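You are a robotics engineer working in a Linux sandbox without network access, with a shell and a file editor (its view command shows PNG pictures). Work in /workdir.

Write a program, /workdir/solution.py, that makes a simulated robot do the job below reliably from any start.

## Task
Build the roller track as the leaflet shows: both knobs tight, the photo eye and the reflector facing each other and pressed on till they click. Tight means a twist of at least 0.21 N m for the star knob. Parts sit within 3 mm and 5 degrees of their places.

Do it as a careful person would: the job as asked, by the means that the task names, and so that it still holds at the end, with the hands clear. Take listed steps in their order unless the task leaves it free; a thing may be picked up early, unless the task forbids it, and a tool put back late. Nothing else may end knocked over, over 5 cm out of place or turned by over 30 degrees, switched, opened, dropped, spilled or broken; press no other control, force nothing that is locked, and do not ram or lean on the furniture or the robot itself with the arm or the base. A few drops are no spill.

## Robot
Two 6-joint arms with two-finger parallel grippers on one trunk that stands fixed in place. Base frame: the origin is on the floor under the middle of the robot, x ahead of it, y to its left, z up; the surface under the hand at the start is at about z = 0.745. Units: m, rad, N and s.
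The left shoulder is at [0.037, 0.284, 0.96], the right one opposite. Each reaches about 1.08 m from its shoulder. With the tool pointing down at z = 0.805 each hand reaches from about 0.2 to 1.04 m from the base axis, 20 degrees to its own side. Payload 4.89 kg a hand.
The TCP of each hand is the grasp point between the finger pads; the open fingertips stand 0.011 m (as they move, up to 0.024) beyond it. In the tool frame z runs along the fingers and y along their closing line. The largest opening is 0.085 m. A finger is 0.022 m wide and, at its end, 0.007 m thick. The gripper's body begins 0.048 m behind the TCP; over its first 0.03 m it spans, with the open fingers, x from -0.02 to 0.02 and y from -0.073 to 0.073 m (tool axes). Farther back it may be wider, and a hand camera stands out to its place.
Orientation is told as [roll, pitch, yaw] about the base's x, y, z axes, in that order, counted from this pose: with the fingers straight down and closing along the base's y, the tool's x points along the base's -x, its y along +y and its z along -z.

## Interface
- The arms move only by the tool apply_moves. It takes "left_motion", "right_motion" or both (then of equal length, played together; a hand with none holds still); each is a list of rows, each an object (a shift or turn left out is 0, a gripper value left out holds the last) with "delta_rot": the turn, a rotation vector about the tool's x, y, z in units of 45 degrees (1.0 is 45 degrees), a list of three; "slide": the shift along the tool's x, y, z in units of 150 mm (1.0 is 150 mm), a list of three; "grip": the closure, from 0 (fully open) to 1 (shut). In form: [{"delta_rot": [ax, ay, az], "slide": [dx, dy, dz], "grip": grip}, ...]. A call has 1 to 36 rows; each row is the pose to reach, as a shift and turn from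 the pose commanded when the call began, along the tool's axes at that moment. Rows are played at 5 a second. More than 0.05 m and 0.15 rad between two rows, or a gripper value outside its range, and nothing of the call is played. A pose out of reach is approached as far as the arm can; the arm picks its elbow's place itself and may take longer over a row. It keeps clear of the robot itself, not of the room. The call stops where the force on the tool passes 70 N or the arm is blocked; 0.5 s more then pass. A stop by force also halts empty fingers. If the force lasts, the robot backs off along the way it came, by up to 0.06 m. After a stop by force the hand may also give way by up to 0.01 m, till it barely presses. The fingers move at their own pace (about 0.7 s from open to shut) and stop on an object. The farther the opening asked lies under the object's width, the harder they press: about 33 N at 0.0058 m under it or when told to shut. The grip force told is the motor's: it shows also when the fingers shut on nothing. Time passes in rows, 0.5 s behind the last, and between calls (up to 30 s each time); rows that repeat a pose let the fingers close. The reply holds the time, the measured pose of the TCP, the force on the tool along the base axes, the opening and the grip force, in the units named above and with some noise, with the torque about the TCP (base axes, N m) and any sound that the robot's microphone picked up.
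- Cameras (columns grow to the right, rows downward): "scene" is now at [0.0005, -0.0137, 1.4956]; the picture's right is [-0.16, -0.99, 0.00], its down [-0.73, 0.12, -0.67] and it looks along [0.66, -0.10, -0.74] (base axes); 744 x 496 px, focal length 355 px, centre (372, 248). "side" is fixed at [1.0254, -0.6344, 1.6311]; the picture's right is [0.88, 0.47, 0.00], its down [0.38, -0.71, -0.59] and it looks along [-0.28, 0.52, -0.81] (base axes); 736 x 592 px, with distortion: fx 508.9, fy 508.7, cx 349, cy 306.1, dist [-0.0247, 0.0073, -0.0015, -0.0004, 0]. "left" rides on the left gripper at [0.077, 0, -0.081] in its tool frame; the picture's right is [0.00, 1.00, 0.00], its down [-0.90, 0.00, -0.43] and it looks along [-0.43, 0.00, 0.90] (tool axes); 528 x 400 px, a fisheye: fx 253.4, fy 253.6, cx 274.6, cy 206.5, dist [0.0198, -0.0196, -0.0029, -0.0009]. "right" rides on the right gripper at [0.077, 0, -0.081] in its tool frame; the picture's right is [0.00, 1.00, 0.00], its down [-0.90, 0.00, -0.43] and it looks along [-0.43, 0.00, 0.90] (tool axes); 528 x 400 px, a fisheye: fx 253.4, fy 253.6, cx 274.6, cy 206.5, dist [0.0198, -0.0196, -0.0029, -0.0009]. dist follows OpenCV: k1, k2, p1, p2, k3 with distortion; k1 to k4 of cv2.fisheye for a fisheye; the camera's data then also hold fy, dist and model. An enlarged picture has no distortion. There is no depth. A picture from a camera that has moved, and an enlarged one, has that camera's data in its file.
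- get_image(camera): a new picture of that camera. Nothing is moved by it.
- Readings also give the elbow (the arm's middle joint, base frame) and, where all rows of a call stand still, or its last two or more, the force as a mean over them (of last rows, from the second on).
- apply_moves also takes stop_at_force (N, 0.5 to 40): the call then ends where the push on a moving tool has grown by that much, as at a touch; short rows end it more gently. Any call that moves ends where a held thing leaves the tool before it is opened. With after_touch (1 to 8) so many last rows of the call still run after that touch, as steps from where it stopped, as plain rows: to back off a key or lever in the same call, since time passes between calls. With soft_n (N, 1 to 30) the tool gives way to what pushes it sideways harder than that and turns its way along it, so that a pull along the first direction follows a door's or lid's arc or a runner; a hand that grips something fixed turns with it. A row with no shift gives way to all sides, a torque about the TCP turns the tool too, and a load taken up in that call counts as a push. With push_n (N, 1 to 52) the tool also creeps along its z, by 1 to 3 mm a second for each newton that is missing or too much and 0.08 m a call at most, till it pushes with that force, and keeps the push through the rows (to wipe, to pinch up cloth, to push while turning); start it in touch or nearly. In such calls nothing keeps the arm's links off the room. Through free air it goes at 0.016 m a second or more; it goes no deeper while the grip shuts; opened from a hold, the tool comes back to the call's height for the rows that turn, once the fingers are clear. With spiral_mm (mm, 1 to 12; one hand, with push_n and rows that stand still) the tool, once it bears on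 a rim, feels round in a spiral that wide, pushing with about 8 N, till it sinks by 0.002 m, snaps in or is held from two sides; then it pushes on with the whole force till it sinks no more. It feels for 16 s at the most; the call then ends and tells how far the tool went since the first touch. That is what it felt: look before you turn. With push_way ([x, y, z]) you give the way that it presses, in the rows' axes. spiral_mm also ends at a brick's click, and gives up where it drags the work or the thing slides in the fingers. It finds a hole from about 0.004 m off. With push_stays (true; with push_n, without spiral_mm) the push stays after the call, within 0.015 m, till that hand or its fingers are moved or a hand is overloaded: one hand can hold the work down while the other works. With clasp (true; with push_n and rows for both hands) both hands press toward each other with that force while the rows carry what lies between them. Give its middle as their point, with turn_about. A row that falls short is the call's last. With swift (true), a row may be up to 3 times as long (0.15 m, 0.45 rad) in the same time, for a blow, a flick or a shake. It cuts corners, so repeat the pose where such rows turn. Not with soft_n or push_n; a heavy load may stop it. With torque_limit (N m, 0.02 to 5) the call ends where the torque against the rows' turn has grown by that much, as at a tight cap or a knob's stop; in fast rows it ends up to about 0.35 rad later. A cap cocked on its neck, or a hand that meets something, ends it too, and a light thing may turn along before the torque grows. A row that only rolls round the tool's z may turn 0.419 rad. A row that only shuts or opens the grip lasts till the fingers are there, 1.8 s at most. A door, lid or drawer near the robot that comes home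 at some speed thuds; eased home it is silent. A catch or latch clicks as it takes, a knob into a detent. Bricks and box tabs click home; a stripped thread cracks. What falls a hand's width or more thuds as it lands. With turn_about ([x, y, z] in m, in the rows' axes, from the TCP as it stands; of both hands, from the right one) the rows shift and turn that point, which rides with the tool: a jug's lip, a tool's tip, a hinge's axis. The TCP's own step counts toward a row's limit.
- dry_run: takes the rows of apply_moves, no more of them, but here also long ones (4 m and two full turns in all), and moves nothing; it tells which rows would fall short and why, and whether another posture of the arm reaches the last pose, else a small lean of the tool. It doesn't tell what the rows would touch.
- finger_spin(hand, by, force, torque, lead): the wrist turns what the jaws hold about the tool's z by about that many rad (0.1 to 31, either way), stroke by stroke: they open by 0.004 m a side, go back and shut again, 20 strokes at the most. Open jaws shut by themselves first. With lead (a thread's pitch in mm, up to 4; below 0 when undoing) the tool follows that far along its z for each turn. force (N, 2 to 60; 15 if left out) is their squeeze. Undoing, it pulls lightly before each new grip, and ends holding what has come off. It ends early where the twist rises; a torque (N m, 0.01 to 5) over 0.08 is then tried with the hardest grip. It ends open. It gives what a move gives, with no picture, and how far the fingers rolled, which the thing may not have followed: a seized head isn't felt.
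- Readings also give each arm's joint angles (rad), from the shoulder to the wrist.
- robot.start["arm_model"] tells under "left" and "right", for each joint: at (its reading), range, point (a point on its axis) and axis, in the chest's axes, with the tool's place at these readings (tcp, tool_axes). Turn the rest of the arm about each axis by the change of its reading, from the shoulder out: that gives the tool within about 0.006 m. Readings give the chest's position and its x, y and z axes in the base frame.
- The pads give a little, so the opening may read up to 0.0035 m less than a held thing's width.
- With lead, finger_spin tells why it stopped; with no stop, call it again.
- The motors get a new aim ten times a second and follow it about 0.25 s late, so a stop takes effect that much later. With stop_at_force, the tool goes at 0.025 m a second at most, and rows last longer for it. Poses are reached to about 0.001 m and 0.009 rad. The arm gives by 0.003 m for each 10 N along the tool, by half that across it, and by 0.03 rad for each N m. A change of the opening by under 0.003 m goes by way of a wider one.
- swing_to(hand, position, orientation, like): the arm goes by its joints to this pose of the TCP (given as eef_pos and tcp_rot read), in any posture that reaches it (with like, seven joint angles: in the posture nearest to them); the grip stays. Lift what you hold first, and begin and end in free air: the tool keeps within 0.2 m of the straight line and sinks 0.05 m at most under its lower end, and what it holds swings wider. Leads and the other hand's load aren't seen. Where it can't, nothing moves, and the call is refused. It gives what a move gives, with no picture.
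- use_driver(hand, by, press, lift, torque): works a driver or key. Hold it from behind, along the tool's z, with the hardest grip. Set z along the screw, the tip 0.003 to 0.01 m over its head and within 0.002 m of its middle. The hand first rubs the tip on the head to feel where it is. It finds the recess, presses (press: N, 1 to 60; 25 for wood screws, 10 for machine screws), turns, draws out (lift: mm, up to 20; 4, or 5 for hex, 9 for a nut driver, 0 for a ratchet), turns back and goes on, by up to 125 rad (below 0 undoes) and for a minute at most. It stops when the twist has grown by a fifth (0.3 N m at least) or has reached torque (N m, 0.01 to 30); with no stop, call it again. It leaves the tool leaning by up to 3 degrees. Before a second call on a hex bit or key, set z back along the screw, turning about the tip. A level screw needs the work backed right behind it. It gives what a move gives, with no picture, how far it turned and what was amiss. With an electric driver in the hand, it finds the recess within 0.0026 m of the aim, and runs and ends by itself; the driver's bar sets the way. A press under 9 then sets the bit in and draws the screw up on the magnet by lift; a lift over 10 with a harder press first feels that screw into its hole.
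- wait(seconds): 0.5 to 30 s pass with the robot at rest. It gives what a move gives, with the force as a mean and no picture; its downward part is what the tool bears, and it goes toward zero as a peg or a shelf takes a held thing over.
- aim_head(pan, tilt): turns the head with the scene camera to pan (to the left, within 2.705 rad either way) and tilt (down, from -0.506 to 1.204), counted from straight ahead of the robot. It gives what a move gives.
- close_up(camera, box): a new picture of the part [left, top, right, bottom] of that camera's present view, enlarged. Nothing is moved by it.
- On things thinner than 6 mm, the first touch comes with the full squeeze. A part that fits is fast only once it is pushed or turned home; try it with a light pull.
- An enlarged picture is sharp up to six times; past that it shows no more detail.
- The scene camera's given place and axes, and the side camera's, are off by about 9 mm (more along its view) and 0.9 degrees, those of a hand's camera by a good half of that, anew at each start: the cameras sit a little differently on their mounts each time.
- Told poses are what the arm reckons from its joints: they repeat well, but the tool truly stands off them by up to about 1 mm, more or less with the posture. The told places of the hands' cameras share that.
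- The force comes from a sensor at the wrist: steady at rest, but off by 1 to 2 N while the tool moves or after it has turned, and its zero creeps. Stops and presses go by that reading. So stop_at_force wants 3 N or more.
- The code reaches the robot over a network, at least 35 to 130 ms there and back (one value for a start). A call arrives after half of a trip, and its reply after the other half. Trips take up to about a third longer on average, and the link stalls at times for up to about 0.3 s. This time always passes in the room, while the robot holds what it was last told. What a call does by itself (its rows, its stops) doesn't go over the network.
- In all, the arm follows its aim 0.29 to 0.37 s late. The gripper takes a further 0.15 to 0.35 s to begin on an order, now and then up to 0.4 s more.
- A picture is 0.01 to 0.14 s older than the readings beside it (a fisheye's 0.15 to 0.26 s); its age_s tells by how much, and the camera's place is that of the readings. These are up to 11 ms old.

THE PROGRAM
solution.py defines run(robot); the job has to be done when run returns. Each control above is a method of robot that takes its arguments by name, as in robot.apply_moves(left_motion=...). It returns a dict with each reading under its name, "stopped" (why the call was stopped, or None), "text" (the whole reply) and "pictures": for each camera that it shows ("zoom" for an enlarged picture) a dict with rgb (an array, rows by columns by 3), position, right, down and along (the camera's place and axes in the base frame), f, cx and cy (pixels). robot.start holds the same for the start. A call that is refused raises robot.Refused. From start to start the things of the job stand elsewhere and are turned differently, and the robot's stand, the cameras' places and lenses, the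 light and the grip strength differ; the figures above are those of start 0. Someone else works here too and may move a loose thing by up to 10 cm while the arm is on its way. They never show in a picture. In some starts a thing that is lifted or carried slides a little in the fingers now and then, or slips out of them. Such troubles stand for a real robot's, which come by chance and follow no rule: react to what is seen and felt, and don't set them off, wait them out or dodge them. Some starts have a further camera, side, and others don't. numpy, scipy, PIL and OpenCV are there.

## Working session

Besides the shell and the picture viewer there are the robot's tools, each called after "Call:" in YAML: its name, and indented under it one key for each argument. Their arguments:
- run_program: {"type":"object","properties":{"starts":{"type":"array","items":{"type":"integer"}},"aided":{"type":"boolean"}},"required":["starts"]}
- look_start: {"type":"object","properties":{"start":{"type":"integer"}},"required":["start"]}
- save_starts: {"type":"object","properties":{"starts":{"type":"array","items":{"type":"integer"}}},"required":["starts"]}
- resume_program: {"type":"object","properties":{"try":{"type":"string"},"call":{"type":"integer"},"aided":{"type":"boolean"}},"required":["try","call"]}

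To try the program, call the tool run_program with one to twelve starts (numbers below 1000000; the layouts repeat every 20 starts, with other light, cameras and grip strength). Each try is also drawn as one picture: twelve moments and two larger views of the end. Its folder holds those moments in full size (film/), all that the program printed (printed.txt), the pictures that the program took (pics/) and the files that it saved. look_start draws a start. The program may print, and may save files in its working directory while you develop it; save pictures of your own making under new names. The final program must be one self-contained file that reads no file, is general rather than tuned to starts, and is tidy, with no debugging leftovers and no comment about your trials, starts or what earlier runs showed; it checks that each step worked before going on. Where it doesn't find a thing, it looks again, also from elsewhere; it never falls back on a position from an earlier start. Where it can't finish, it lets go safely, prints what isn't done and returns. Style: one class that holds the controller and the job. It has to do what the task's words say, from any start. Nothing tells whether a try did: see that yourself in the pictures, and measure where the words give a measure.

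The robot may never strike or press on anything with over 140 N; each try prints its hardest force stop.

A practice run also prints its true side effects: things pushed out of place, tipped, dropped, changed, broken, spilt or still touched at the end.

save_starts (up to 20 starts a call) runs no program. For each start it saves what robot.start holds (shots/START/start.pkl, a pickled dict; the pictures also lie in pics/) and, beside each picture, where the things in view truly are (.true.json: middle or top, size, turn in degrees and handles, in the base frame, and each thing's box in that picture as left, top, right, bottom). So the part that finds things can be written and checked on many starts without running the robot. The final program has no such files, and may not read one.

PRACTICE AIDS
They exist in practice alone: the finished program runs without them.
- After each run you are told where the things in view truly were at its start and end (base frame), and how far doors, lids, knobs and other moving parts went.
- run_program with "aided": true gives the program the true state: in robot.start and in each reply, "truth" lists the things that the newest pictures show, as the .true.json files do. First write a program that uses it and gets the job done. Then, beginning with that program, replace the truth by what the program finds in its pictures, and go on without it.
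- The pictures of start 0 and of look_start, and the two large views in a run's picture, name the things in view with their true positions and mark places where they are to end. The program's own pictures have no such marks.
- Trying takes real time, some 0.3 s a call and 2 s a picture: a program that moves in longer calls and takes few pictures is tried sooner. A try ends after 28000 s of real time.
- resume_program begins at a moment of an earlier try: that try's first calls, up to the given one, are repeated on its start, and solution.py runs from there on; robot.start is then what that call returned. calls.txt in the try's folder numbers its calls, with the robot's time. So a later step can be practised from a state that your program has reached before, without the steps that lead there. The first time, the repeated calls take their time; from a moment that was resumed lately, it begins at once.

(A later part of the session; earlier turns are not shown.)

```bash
            self.travel(self.attempt[1] @ self.at(z=-140 if kind in BARS else -80), plan.opening)
            fit = self.identify([self.look(FAR_BOX if kind in BARS else CLOSE_BOX)], kind, expected, 9, self.obstacles([thing]))
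            thing.sure = False
            if not fit or fit.edge < 0.45 or fit.colour < 0.3:
                raise RuntimeError(f"the {kind} is not where it was seen")
            thing.pose, thing.sure = fit.pose, True
            if self.apart(expected, fit.pose)[1] < 0.5:
                break
        return plan

    def take(self, plan, tool, near=False):
        """Comes down to a tool pose round a part, and shuts the fingers on it."""
        thing, self.attempt = plan.thing, (plan.hand, tool)
        self.use(plan.hand)
        if not near:
            self.travel(self.raised(tool, 0.08), plan.opening)
        self.move(self.raised(tool, 0.035))
        thing.sure = False
        if not self.feel(tool, 8, 4 * MM):
            raise RuntimeError("the fingers met something")
        self.grip(0)
        width = self.reading[self.hand + "_opening"]
        if abs(width - plan.width) > (6 if thing.stray else 3) * MM:
            raise RuntimeError(f"the {thing.kind} is not between the fingers")
        pose = np.linalg.inv(self.tool(self.hand)) @ thing.pose
        pose[1, 3] = np.linalg.inv(plan.grasp)[1, 3]
        self.loose = [other for other in self.loose if other is not thing]
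        self.holds[self.hand] = Record(kind=thing.kind, width=width, pose=pose, up=thing.pose[2, :3])

    def lift(self, height):
        """Draws the held part up by so many mm; lets go of it if it is caught."""
        goal = self.raised(self.aim[self.hand], height * MM)
        if not any(self.feel(goal, 10, 4 * MM) for _ in range(2)) and self.reading["stopped"]:
            self.release()
            raise RuntimeError("it is caught")

    def release(self):
        """Opens the fingers a little and draws the hand back."""
        self.holds[self.hand] = None
        self.grip(min(0.085, self.reading[self.hand + "_opening"] + 8 * MM))
        self.move(self.aim[self.hand] @ self.at(z=-70))

    def set_down(self):
        kind, spot = self.held.kind, self.free_spot()
        goal = spot @ np.linalg.inv(self.held.pose)
        self.travel(self.raised(goal, 0.045))
        if self.feel(self.raised(goal, 0.012), 8, 3 * MM):
            self.feel(self.raised(goal, -6 * MM), 4, 1.5 * MM)
        self.release()
        return Record(kind=kind, pose=spot, stray=False, sure=False)

    def hand_over(self, shift):
        """Rolls the held part a quarter turn about its length, and takes it from above with the other hand."""
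        giver, side, shape = self.hand, SIDE[self.hand], self.shapes[self.held.kind]
        self.travel(self.down(*MEETING, -side * (np.pi / 2 + MEETING_YAW)) @ self.pose(turn=(-side * np.pi / 2, 0, 0)))
        thing = Record(kind=self.held.kind, pose=self.tool(giver) @ self.held.pose, stray=True)
        width = np.ptp(self.carry(self.held.pose, shape.corners)[:, 2])
        tool = (self.pose(self.carry(thing.pose, shape.middle)[0], (0, 0, side * (np.pi / 2 - MEETING_YAW)))
                @ self.grasp(width / MM, shift, -3))
        taker = self.hand = next(hand for hand in SIDE if hand != giver)
        self.take(Record(thing=thing, hand=taker, grasp=np.linalg.inv(thing.pose) @ tool, width=width,
                         opening=min(0.085, width + 0.024)), tool)
        self.hand = giver
        self.release()
        self.move(self.aim[giver] @ self.at(z=-80))
        self.use(taker)

    def rescue(self, thing):
        """Takes a stray to a free spot on the table, a quarter turn nearer to standing if that can be done."""
        plan = self.plan_rescue(thing)
        if not plan:
            raise RuntimeError(f"the {thing.kind} cannot be gripped where it lies")
        self.take(plan, thing.pose @ plan.grasp)
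        self.lift(np.clip((TABLE - self.carry(thing.pose, self.shapes[thing.kind].corners)[:, 2].min()) / MM + 90, 20, 75))
        if plan.handed:
            self.hand_over(plan.shift)
        self.held.up = plan.up
        self.examine(thing.kind, self.carry(self.set_down().pose, self.shapes[thing.kind].middle)[0])

    # ------------------------------------------------------------------ fitting a part

    def look_at_held(self, view):
        """Finds how the held part sits in the fingers: as it was gripped, unless the picture shows that it slid."""
        shape, guess = self.shapes[self.held.kind], view.tool @ self.held.pose
        kept = self.fit([view], shape, guess, (1.5, 1, 0.02, 0.02, 0.02, 0.3 + 0.5 * (self.held.kind in BARS)), (), view.tool)
        slid = self.fit([view], shape, guess, (2, 1.5, 10, 1, 10, 1), (), view.tool)
        fit = slid if not kept or (slid and slid.merit > kept.merit + 0.15) else kept
        if not fit or fit.edge < 0.4:
            raise RuntimeError(f"the {self.held.kind} sits askew in the fingers")
        self.held.pose = np.linalg.inv(view.tool) @ fit.pose
        return fit.pose

    def look_at_bed(self, view, blockers):
        fit = self.fit([view], self.track(), self.resting(self.bed), (4, 4, 1, 0.2, 0.2, 1.5), blockers)
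        if not fit or fit.edge < 0.3:
            raise RuntimeError("the bed is not where it was seen")
        self.bed = fit.pose

    def insert(self, place):
        """Lines the held part up with its place and lowers it; returns the mm that it stays above."""
        kind = self.held.kind
        vantage, entry, _ = SEATS[kind]
        over = self.at(y=-place[1, 3] / MM if kind in BARS else 0, z=vantage) @ place
        self.attempt = self.hand, self.bed @ place @ np.linalg.inv(self.held.pose)
        self.travel(self.bed @ over @ np.linalg.inv(self.held.pose))
        view = self.look(LONG_BOX if kind in BARS else NEAR_BOX)
        self.look_at_bed(view, [(self.shapes[kind].solids, self.look_at_held(view))])
        goal = self.bed @ place @ np.linalg.inv(self.held.pose)
        self.move(self.raised(goal, (entry + 8) * MM))
        self.feel(self.raised(goal, (entry + 2) * MM), 6, 2 * MM)
        return self.lower(self.bed @ place)

    def lower(self, seat):
        """Lowers the held part gently to a pose, feeling for its way where it catches; returns the mm left."""
        bar, guided = self.held.kind in BARS, SEATS[self.held.kind][2]
        grasp, aim, caught = np.linalg.inv(self.held.pose), seat, np.inf
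        while True:
            self.feel(self.raised(aim @ grasp, -3 * MM), 4 if bar else 5, (2 if bar else 1.5) * MM)
            left = (self.tool(self.hand) - aim @ grasp)[2, 3] / MM
            if left < caught - 3:
                seat, caught, tries = aim, left, 0
            if left < 3 or (left < guided and tries >= 3 * bar) or tries == len(NUDGES):
                return left
            x, y, yaw = NUDGES[tries]
            aim, tries = seat @ self.at(x, y, 0, yaw), tries + 1
            self.play([self.raised(aim @ grasp, (left + 1) * MM)] * 2)

    def tighten(self, left):
        """Runs the knob down its stud till the twist rises."""
        self.holds[self.hand], seat = None, self.tool(self.hand)[2, 3] - left * MM
        for _ in range(5):
            self.reading = self.robot.finger_spin(hand=self.hand, by=25, force=15, torque=KNOB_TWIST, lead=1.0)
            self.aim[self.hand] = self.tool(self.hand)
            if "twist" in (self.reading["stopped"] or ""):
                return self.aim[self.hand][2, 3] < seat + 3.5 * MM
        return False

    def press_on(self, left):
        """Presses the held part down its post till it clicks, or till it is plain that it has clicked before."""
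        seat = self.tool(self.hand)[2, 3] - left * MM
        goal = self.raised(self.aim[self.hand], -(left + 8) * MM)
        for force in (8, 12, 16, 20):
            if not self.clicks:
                self.feel(goal, force, MM)
        return self.clicks > 0 or (self.reading["stopped"] and self.tool(self.hand)[2, 3] < seat + 1.5 * MM)

    def sits(self, step, pose, height):
        """The pose of a step's place if a part stands right over it, by less than a height (mm); else None."""
        length, tall = LOOKS[step.kind][1] * (step.kind != "knob"), LOOKS[step.kind][3] * (step.kind != "roller")
        marks = np.array([(-length / 2, 0, 0), (length / 2, 0, 0), (0, 0, tall)]) * MM
        for turn in self.turns(step.kind):
            seat = self.bed @ step.place @ turn
            x, y, z = (self.carry(pose, marks) - self.carry(seat, marks)).T / MM
            if np.hypot(x, y).max() < 4.5 and -4 < z.min() and z.max() < height:
                return seat
        return None

    def check(self, step):
        """Makes sure from above that a part sits in its place."""
        view, shape = self.look(FAR_BOX), self.shapes[step.kind]
        self.look_at_bed(view, [(shape.solids, self.bed @ step.place)])
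        goal = self.bed @ step.place
        fit = self.fit([view], shape, goal, (4, 4, 5 if step.kind in BARS else 0.3, 1, 2, 3), self.obstacles(), goal)
        if not fit or fit.edge < 0.45 or self.sits(step, fit.pose, 3.5) is None:
            raise RuntimeError(f"the {step.kind} does not sit in its place")

    # ------------------------------------------------------------------ the job

    def fasten(self, step, left):
        """Finishes a part that the track guides, lets go of it and checks it."""
        fast = {"knob": self.tighten, "eye": self.press_on, "reflector": self.press_on}.get(step.kind, lambda left: True)(left)
        self.release()
        if not fast:
            raise RuntimeError(f"the {step.kind} does not get fast")
        self.check(step)
        step.done = True

    def resume(self, step, thing, seat):
        """Grips a part again that stands over its place already, and takes it home from there."""
        plan = self.plan(step.kind, [thing])
        if not plan:
            raise RuntimeError(f"the {step.kind} is out of reach")
        self.take(plan, self.level(thing.pose) @ plan.grasp)
        seat = self.level(thing.pose) if step.kind == "knob" else seat
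        seat[:3, 3] = *thing.pose[:2, 3], (self.bed @ step.place)[2, 3]
        self.play([self.raised(seat @ np.linalg.inv(self.held.pose), thing.pose[2, 3] - seat[2, 3])] * 2)
        self.fasten(step, self.lower(seat))

    def build(self, step):
        """Takes one part to its place, or to a spot from where a hand can do that."""
        plan, (vantage, _, guided) = self.approach(step.kind), SEATS[step.kind]
        self.take(plan, self.level(plan.thing.pose) @ plan.grasp, near=True)
        self.lift(30)
        if not plan.onward:
            self.loose.append(self.set_down())
            return
        for _ in range(2):
            left = self.insert(step.place @ plan.turn)
            if left < guided:
                return self.fasten(step, left)
            self.lift(vantage - left)
        raise RuntimeError(f"the {step.kind} does not go into its place")

    def advance(self, step):
        """Does the next thing toward a step; strays come first."""
        strays, self.clicks = [thing for thing in self.loose if thing.stray], 0
        for thing in strays:
            seat = self.sits(step, thing.pose, SEATS[step.kind][2] + 1)
            if thing.kind == step.kind and seat is not None:
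                return self.resume(step, thing, seat)
        return self.rescue(strays[0]) if strays else self.build(step)

    def recover(self):
        """Frees the hands after a trouble."""
        if self.hand and not self.held:
            self.release()
        for hand in SIDE:
            if self.holds[hand]:
                self.use(hand)
                self.set_down()

    def run(self):
        troubles, stale = 0, True
        for _ in range(120):
            step = next((step for step in self.steps if not step.done), None)
            if not step or troubles > 7:
                break
            try:
                if stale:
                    self.recover()
                    for hand in SIDE if not self.surveys else ():
                        self.use(hand)
                    self.survey()
                stale = False
                self.advance(step)
                troubles *= not step.done
            except (RuntimeError, self.robot.Refused) as trouble:
                print(f"{step.kind}: {trouble}")
                troubles, stale = troubles + 1, True
                self.failures += [self.attempt] if self.attempt else []
            self.attempt = None
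        undone = [step.kind for step in self.steps if not step.done]
        try:
            if undone:
                print("Not done:", ", ".join(undone))
                self.recover()
            self.park()
        except (RuntimeError, self.robot.Refused) as trouble:
            print(f"The hands are not put away: {trouble}")


def run(robot):
    RollerTrack(robot).run()
EOF
python3 - <<'EOF'
p='/workdir/src/30_arm.py'; s=open(p).read()
s=s.replace('''    def obstacles(self, without=None):
        things = [thing for thing in self.loose if thing is not without]''','''    def obstacles(self, without=()):
        things = [thing for thing in self.loose if all(thing is not other for other in without)]''')
open(p,'w').write(s)
p='/workdir/dev/off.py'; s=open(p).read()
a=s.index('def blank()'); b=s.index('def mk(')
s=s[:a]+'''def blank():
    global _shapes
    class R: start={h+k:v for h in SIDE for k,v in (('_eef_pos',[.5,.2*SIDE[h],1.1]),('_tcp_rot',[0,0,0]),('_opening',.085))}
    keep=RollerTrack.make_shapes
    if _shapes: RollerTrack.make_shapes=lambda s:_shapes
    t=RollerTrack(R); RollerTrack.make_shapes=keep; _shapes=t.shapes
    return t
'''+s[b:]
s=s.replace("P=[t.project(v,t.carry(f.pose,f.seen.points)) for f in fits if f]","P=[t.project(v,t.carry(f.pose,q.points)) for f in fits if f for q in f.sights if q.view is v]")
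open(p,'w').write(s)
EOF
cat > /tmp/held.py <<'EOF'
exec(open('/workdir/dev/off.py').read())
INV={v:k for k,v in KIND.items()}
for d in sys.argv[1:]:
    R=Replay(d); P=pickle.load(open(R.dir+'/problems.pkl','rb'))
    for p in P:
        if p['tag']!='held': continue
        t=blank(); t.mount=p['mount']; t.table_tint=p['tint']; v=R.view(t,p['call']); k=p['kind']; shape=t.shapes[k]; guess=v.tool@p['pose']
        c=t.carry(guess,shape.middle)[0]; th=min([x for x in p['truth'] if x['name']==INV[k]],key=lambda x:np.linalg.norm(x['centre']-c))
        kept=t.fit([v],shape,guess,(1.5,1,.02,.02,.02,.3+.5*(k in BARS)),(),v.tool)
        slid=t.fit([v],shape,guess,(2,1.5,10,1,10,1),(),v.tool)
        def off(fit): return (t.carry(fit.pose,shape.middle)[0]-c)@v.tool[:3,:3]*1000
        def pit(fit): return np.degrees(Rotation.from_matrix(v.tool[:3,:3].T@fit.pose[:3,:3]@guess[:3,:3].T@v.tool[:3,:3]).as_rotvec()[1])
        print(d[-2:],p['call'],k,'true',f((th['centre']-c)@v.tool[:3,:3]*1000),th['tilt'],'kept',f(off(kept)),'%.1f e%.2f m%.2f'%(pit(kept),kept.edge,kept.merit),'slid',f(off(slid)),'%.1f e%.2f gain %.2f'%(pit(slid),slid.edge,slid.merit-kept.merit),flush=True)
EOF
export OMP_NUM_THREADS=1; python3 /tmp/held.py 013_start21 013_start22 013_start24 013_start25 013_start27 > /tmp/h1.txt 2>&1 & python3 /tmp/held.py 013_start28 013_start30 013_start31 013_start32 013_start34 > /tmp/h2.txt 2>&1; wait; cat /tmp/h1.txt /tmp/h2.txt > /tmp/h.txt; wc -l /tmp/h.txt; awk '$NF>0.12' /tmp/h.txt | sort -k3,3 | cut -c1-150; grep -i -A5 traceback /tmp/h.txt
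```

```text
145 /tmp/h.txt
22 302 eye true (-0.8 -0.4 -0.4) 0 kept (-0.8 0.4 0.0) -0.0 e0.71 m1.02 slid (-1.6 0.3 1.3) -0.3 e0.74 gain 0.19
25 304 eye true (0.8 0.6 0.3) 1 kept (0.3 0.3 0.0) 0.0 e0.73 m1.15 slid (-0.4 0.3 1.1) 0.9 e0.79 gain 0.13
27 279 eye true (0.8 -0.5 11.1) 2 kept (1.2 -0.7 0.0) 0.0 e0.42 m0.70 slid (-1.2 -0.5 12.5) -0.5 e0.81 gain 0.63
28 272 eye true (0.4 0.0 0.3) 0 kept (-0.1 -0.1 0.0) 0.0 e0.66 m1.10 slid (-1.1 0.1 1.9) 1.0 e0.74 gain 0.19
30 276 eye true (0.2 0.1 -0.6) 0 kept (-1.3 0.2 -0.0) 0.0 e0.69 m1.08 slid (-1.6 0.1 0.7) 0.6 e0.75 gain 0.13
31 306 eye true (-0.9 0.2 0.2) 0 kept (-0.8 0.2 0.0) -0.0 e0.69 m0.99 slid (-1.5 0.1 1.7) 1.7 e0.72 gain 0.20
32 359 eye true (0.5 -0.7 0.2) 0 kept (-0.4 -0.3 -0.0) -0.0 e0.75 m1.23 slid (-1.0 -0.3 0.6) 1.2 e0.77 gain 0.14
21 50 frame true (0.4 -0.3 -0.5) 0 kept (-0.2 0.6 -0.0) -0.0 e0.69 m1.21 slid (0.0 0.6 -0.4) 0.3 e0.73 gain 0.15
22 48 frame true (-0.5 -0.5 -0.1) 0 kept (-0.5 0.3 -0.0) -0.0 e0.74 m1.26 slid (-0.3 0.3 -0.5) 0.1 e0.80 gain 0.25
22 66 frame true (-0.1 -0.5 0.4) 0 kept (-0.2 0.4 -0.0) -0.0 e0.71 m1.22 slid (-0.0 0.4 -0.5) 0.1 e0.79 gain 0.24
24 102 frame true (3.7 0.2 -17.5) 0 kept (-0.6 -1.3 -0.0) 0.0 e0.26 m0.49 slid (1.8 0.1 -17.1) -0.6 e0.53 gain 0.34
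24 133 frame true (0.5 0.3 -0.4) 0 kept (-1.2 0.0 -0.0) -0.0 e0.70 m1.13 slid (-0.5 0.0 -1.0) 0.4 e0.79 gain 0.32
24 48 frame true (0.2 -0.1 0.7) 0 kept (-0.6 -0.1 -0.0) -0.0 e0.66 m1.09 slid (0.1 -0.0 -1.0) 0.2 e0.79 gain 0.36
24 64 frame true (-0.0 -0.5 0.4) 0 kept (-0.9 -0.0 -0.0) -0.0 e0.70 m1.16 slid (-0.1 -0.0 -1.0) 0.5 e0.81 gain 0.32
27 47 frame true (0.3 -0.8 -0.5) 0 kept (0.3 -0.2 -0.0) 0.0 e0.75 m1.23 slid (0.3 -0.2 -0.5) -0.0 e0.78 gain 0.19
27 63 frame true (0.2 -0.3 -0.2) 0 kept (0.5 -0.3 -0.0) 0.0 e0.77 m1.23 slid (0.5 -0.3 -0.6) -0.1 e0.78 gain 0.21
28 47 frame true (0.5 -0.2 0.6) 0 kept (0.4 -0.1 -0.0) -0.0 e0.73 m1.14 slid (0.7 -0.2 -0.5) 0.1 e0.76 gain 0.16
28 63 frame true (-0.5 0.3 -0.4) 0 kept (0.2 -0.1 -0.0) -0.0 e0.71 m1.06 slid (0.5 -0.1 -0.7) -0.0 e0.77 gain 0.25
30 48 frame true (1.1 0.6 0.1) 0 kept (-0.7 0.2 -0.0) -0.0 e0.68 m1.11 slid (-0.0 0.2 -0.7) 0.3 e0.75 gain 0.25
30 74 frame true (0.6 0.0 0.2) 0 kept (-0.7 0.2 -0.0) -0.0 e0.69 m1.10 slid (-0.1 0.2 -0.8) 0.3 e0.75 gain 0.26
31 63 frame true (-0.1 0.5 -0.3) 0 kept (0.0 -0.0 -0.0) 0.0 e0.75 m1.25 slid (0.1 -0.0 -0.3) 0.1 e0.78 gain 0.14
32 47 frame true (0.2 -0.1 0.2) 0 kept (0.4 -0.1 -0.0) 0.0 e0.70 m1.11 slid (0.3 -0.1 -0.6) -0.1 e0.73 gain 0.23
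32 65 frame true (0.3 -0.5 0.1) 0 kept (0.5 -0.1 -0.0) 0.0 e0.72 m1.18 slid (0.4 -0.1 -0.5) -0.2 e0.75 gain 0.18
32 75 frame true (-0.1 -0.3 0.8) 2 kept (-1.1 0.1 0.0) -0.0 e0.54 m0.95 slid (0.1 -0.0 -0.2) 2.2 e0.74 gain 0.38
34 55 frame true (-0.1 0.2 2.3) 0 kept (0.4 -0.1 0.0) -0.0 e0.59 m0.97 slid (-0.1 -0.2 2.5) -0.1 e0.75 gain 0.35
27 209 rail true (0.2 -0.3 2.9) 4 kept (0.3 0.3 -0.0) 0.0 e0.69 m1.17 slid (0.3 -0.1 2.8) 3.8 e0.80 gain 0.21
27 219 rail true (0.4 0.6 2.4) 4 kept (-0.3 0.3 -0.0) 0.0 e0.68 m1.18 slid (0.2 -0.1 2.6) 3.9 e0.82 gain 0.23
22 317 reflector true (-0.5 0.2 2.6) 2 kept (0.1 0.0 0.0) -0.0 e0.53 m0.82 slid (-2.2 0.3 4.6) 3.0 e0.79 gain 0.48
25 318 reflector true (-0.4 0.1 0.6) 0 kept (0.8 0.1 0.0) -0.0 e0.61 m0.92 slid (-0.3 0.5 0.8) -1.6 e0.81 gain 0.39
27 294 reflector true (-0.6 0.2 -0.1) 0 kept (-0.8 -0.4 0.0) -0.0 e0.59 m1.06 slid (-1.6 -0.4 0.8) 1.1 e0.64 gain 0.16
28 287 reflector true (-1.4 0.2 0.2) 0 kept (-0.9 0.3 0.0) -0.0 e0.57 m0.83 slid (-2.2 0.0 2.3) 0.3 e0.74 gain 0.33
30 291 reflector true (1.1 -0.0 0.1) 0 kept (-0.4 0.1 -0.0) 0.0 e0.70 m1.16 slid (0.2 0.3 -0.6) -2.0 e0.75 gain 0.17
31 320 reflector true (-0.4 0.3 0.5) 0 kept (0.1 0.4 0.0) -0.0 e0.72 m1.03 slid (-1.3 0.1 2.0) 1.1 e0.74 gain 0.25
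32 373 reflector true (-0.5 -0.5 0.1) 0 kept (-0.5 -0.4 0.0) -0.0 e0.72 m1.13 slid (-2.2 -0.3 1.6) -1.4 e0.78 gain 0.15
21 100 roller true (-0.1 -0.1 0.5) 26 kept (0.3 0.4 -0.0) -0.0 e0.62 m1.05 slid (-0.0 0.4 0.4) -0.5 e0.67 gain 0.13
21 115 roller true (0.5 0.4 0.8) 4 kept (0.4 0.4 -0.0) -0.0 e0.59 m1.01 slid (-0.0 0.4 0.2) -0.6 e0.67 gain 0.17
21 135 roller true (1.1 -0.4 -2.4) 1 kept (-0.7 0.4 -0.0) -0.0 e0.56 m0.90 slid (0.4 0.5 -1.7) 0.7 e0.63 gain 0.23
21 151 roller true (1.0 -0.3 -0.5) 21 kept (-0.3 0.5 -0.0) -0.0 e0.61 m0.98 slid (0.5 0.6 -1.2) 0.2 e0.66 gain 0.14
21 86 roller true (0.1 -0.5 0.3) 26 kept (0.3 0.4 0.0) -0.0 e0.57 m0.92 slid (-0.3 0.4 0.3) -0.8 e0.63 gain 0.20
22 111 roller true (0.6 -0.3 -1.8) 26 kept (-1.0 0.3 -0.0) -0.0 e0.59 m0.92 slid (0.7 0.2 -1.6) 0.4 e0.65 gain 0.23
22 125 roller true (0.8 0.4 -1.8) 6 kept (-1.5 0.3 -0.0) 0.0 e0.58 m0.89 slid (0.7 0.1 -1.9) 0.6 e0.65 gain 0.28
22 140 roller true (-0.1 0.2 0.6) 1 kept (-0.0 0.1 -0.0) -0.0 e0.62 m1.00 slid (-0.4 0.1 0.2) -0.6 e0.66 gain 0.14
25 115 roller true (1.0 0.1 -1.7) 26 kept (-0.4 0.1 -0.0) -0.0 e0.61 m0.91 slid (0.7 0.2 -1.7) 0.5 e0.67 gain 0.27
25 132 roller true (1.4 -0.0 -2.7) 3 kept (-0.3 -0.0 -0.0) -0.0 e0.55 m0.85 slid (1.3 0.2 -2.5) 1.0 e0.68 gain 0.35
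25 80 roller true (1.0 0.1 -0.8) 24 kept (-0.4 0.4 -0.0) -0.0 e0.67 m1.05 slid (0.5 0.3 -1.1) 0.4 e0.70 gain 0.17
25 94 roller true (1.3 0.2 -0.7) 26 kept (-0.1 0.4 -0.0) -0.0 e0.66 m1.05 slid (0.6 0.3 -0.9) 0.3 e0.69 gain 0.17
27 130 roller true (0.9 -0.2 -0.6) 2 kept (-0.3 -0.4 -0.0) -0.0 e0.53 m0.86 slid (0.4 -0.5 -1.2) 0.2 e0.62 gain 0.22
27 85 roller true (0.8 -0.3 -0.7) 27 kept (-0.4 -0.6 -0.0) -0.0 e0.54 m0.85 slid (0.7 -0.5 -1.5) 0.4 e0.57 gain 0.20
28 111 roller true (-0.0 0.1 -0.9) 21 kept (0.1 -0.1 -0.0) 0.0 e0.54 m0.87 slid (0.7 -0.1 -1.3) 0.2 e0.61 gain 0.29
28 125 roller true (-0.4 0.2 0.2) 1 kept (0.0 -0.1 -0.0) -0.0 e0.63 m1.04 slid (0.3 -0.1 -0.6) 0.0 e0.65 gain 0.15
28 141 roller true (0.1 -0.5 -1.7) 1 kept (-0.1 -0.1 -0.0) -0.0 e0.55 m0.90 slid (1.3 -0.1 -2.2) 1.1 e0.66 gain 0.27
28 80 roller true (0.1 0.6 -0.9) 4 kept (0.1 -0.2 -0.0) -0.0 e0.57 m0.88 slid (1.2 -0.1 -1.9) 0.7 e0.67 gain 0.34
28 95 roller true (-0.0 -0.3 -0.5) 27 kept (-0.1 -0.2 -0.0) -0.0 e0.57 m0.96 slid (0.6 -0.1 -1.3) 0.5 e0.64 gain 0.25
30 102 roller true (2.3 0.0 -1.3) 22 kept (-0.9 0.2 -0.0) -0.0 e0.58 m0.87 slid (0.8 0.3 -2.0) 0.9 e0.63 gain 0.20
30 117 roller true (1.4 -0.5 -1.3) 5 kept (-0.9 0.3 -0.0) -0.0 e0.58 m0.91 slid (0.3 0.2 -1.6) 0.5 e0.61 gain 0.16
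30 137 roller true (-0.5 -0.6 2.0) 26 kept (0.6 0.9 0.0) 0.0 e0.58 m0.97 slid (-0.2 0.9 1.2) -0.7 e0.61 gain 0.19
30 151 roller true (0.5 -0.5 -1.8) 1 kept (-0.7 1.1 -0.0) -0.0 e0.59 m0.90 slid (0.7 0.9 -2.2) 0.8 e0.61 gain 0.22
31 133 roller true (0.1 -0.0 1.5) 2 kept (0.9 0.4 -0.0) -0.0 e0.57 m0.86 slid (-0.1 0.2 1.0) -0.8 e0.61 gain 0.17
31 175 roller true (-0.3 -0.3 2.0) 155 kept (0.7 -0.0 0.0) 0.0 e0.54 m0.83 slid (-0.9 -0.2 1.9) -1.3 e0.62 gain 0.25
31 86 roller true (0.4 0.3 1.4) 4 kept (0.7 -0.2 -0.0) -0.0 e0.59 m0.89 slid (-0.3 -0.1 1.0) -1.1 e0.63 gain 0.22
32 111 roller true (0.2 -0.9 -1.1) 3 kept (-0.4 -0.1 -0.0) -0.0 e0.56 m0.91 slid (0.5 -0.3 -1.3) 0.4 e0.60 gain 0.15
32 143 roller true (1.3 0.6 -0.6) 31 kept (-0.2 -0.3 -0.0) -0.0 e0.60 m0.98 slid (0.5 -0.4 -1.3) 0.4 e0.62 gain 0.13
32 157 roller true (1.3 -0.8 -0.0) 26 kept (1.1 -0.4 0.0) 0.0 e0.57 m0.98 slid (1.0 -0.3 -0.4) 2.1 e0.65 gain 0.23
32 92 roller true (1.1 0.1 -2.1) 26 kept (-1.0 0.0 -0.0) -0.0 e0.54 m0.76 slid (0.9 -0.1 -2.6) 0.9 e0.63 gain 0.28
34 109 roller true (0.5 0.1 -1.3) 0 kept (-0.2 -0.0 -0.0) -0.0 e0.59 m0.89 slid (1.0 -0.1 -1.7) 0.7 e0.63 gain 0.16
34 250 roller true (-0.8 -0.0 1.7) 4 kept (0.4 -0.1 0.0) -0.0 e0.55 m0.89 slid (-0.8 0.1 1.2) -1.3 e0.61 gain 0.16
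34 298 roller true (1.0 -0.1 -1.5) 4 kept (-0.2 0.1 -0.0) -0.0 e0.56 m0.84 slid (0.8 0.0 -1.7) 0.5 e0.62 gain 0.26
34 92 roller true (1.2 0.2 -1.2) 4 kept (-0.1 -0.0 0.0) 0.0 e0.61 m0.93 slid (0.9 -0.1 -1.0) 1.0 e0.65 gain 0.14
27 158 stop true (0.1 0.4 6.1) 0 kept (0.3 -0.3 0.0) 0.0 e0.48 m0.72 slid (0.1 -0.2 7.2) 0.2 e0.70 gain 0.47
30 183 stop true (0.1 -0.4 -0.4) 0 kept (-0.3 1.1 0.0) 0.0 e0.76 m1.23 slid (-0.4 1.4 0.3) 0.1 e0.77 gain 0.13
```

```bash
cd /workdir && ls && wc -l src/* dev/* && cat src/10_head* src/20_geometry*
```

```text
dev
pics
runs
shots
solution.py
src
start0
     73 src/10_head.py
    203 src/20_geometry.py
    153 src/30_arm.py
    201 src/40_vision.py
    246 src/50_find.py
    379 src/60_job.py
     14 dev/aided.py
     36 dev/base.py
      6 dev/build.py
     67 dev/collect.py
      4 dev/data.py
     38 dev/exp1.py
     35 dev/geo.py
     18 dev/ins.py
     10 dev/mont.py
     56 dev/off.py
     21 dev/plans.py
     19 dev/shots.py
   1080 dev/sol_013.py
      0 dev/src_013
     18 dev/sv0.py
     75 dev/trace.py
     37 dev/vis0.py
     29 dev/x_jam.py
   2818 totalwc: dev/src_013: Is a directory
```

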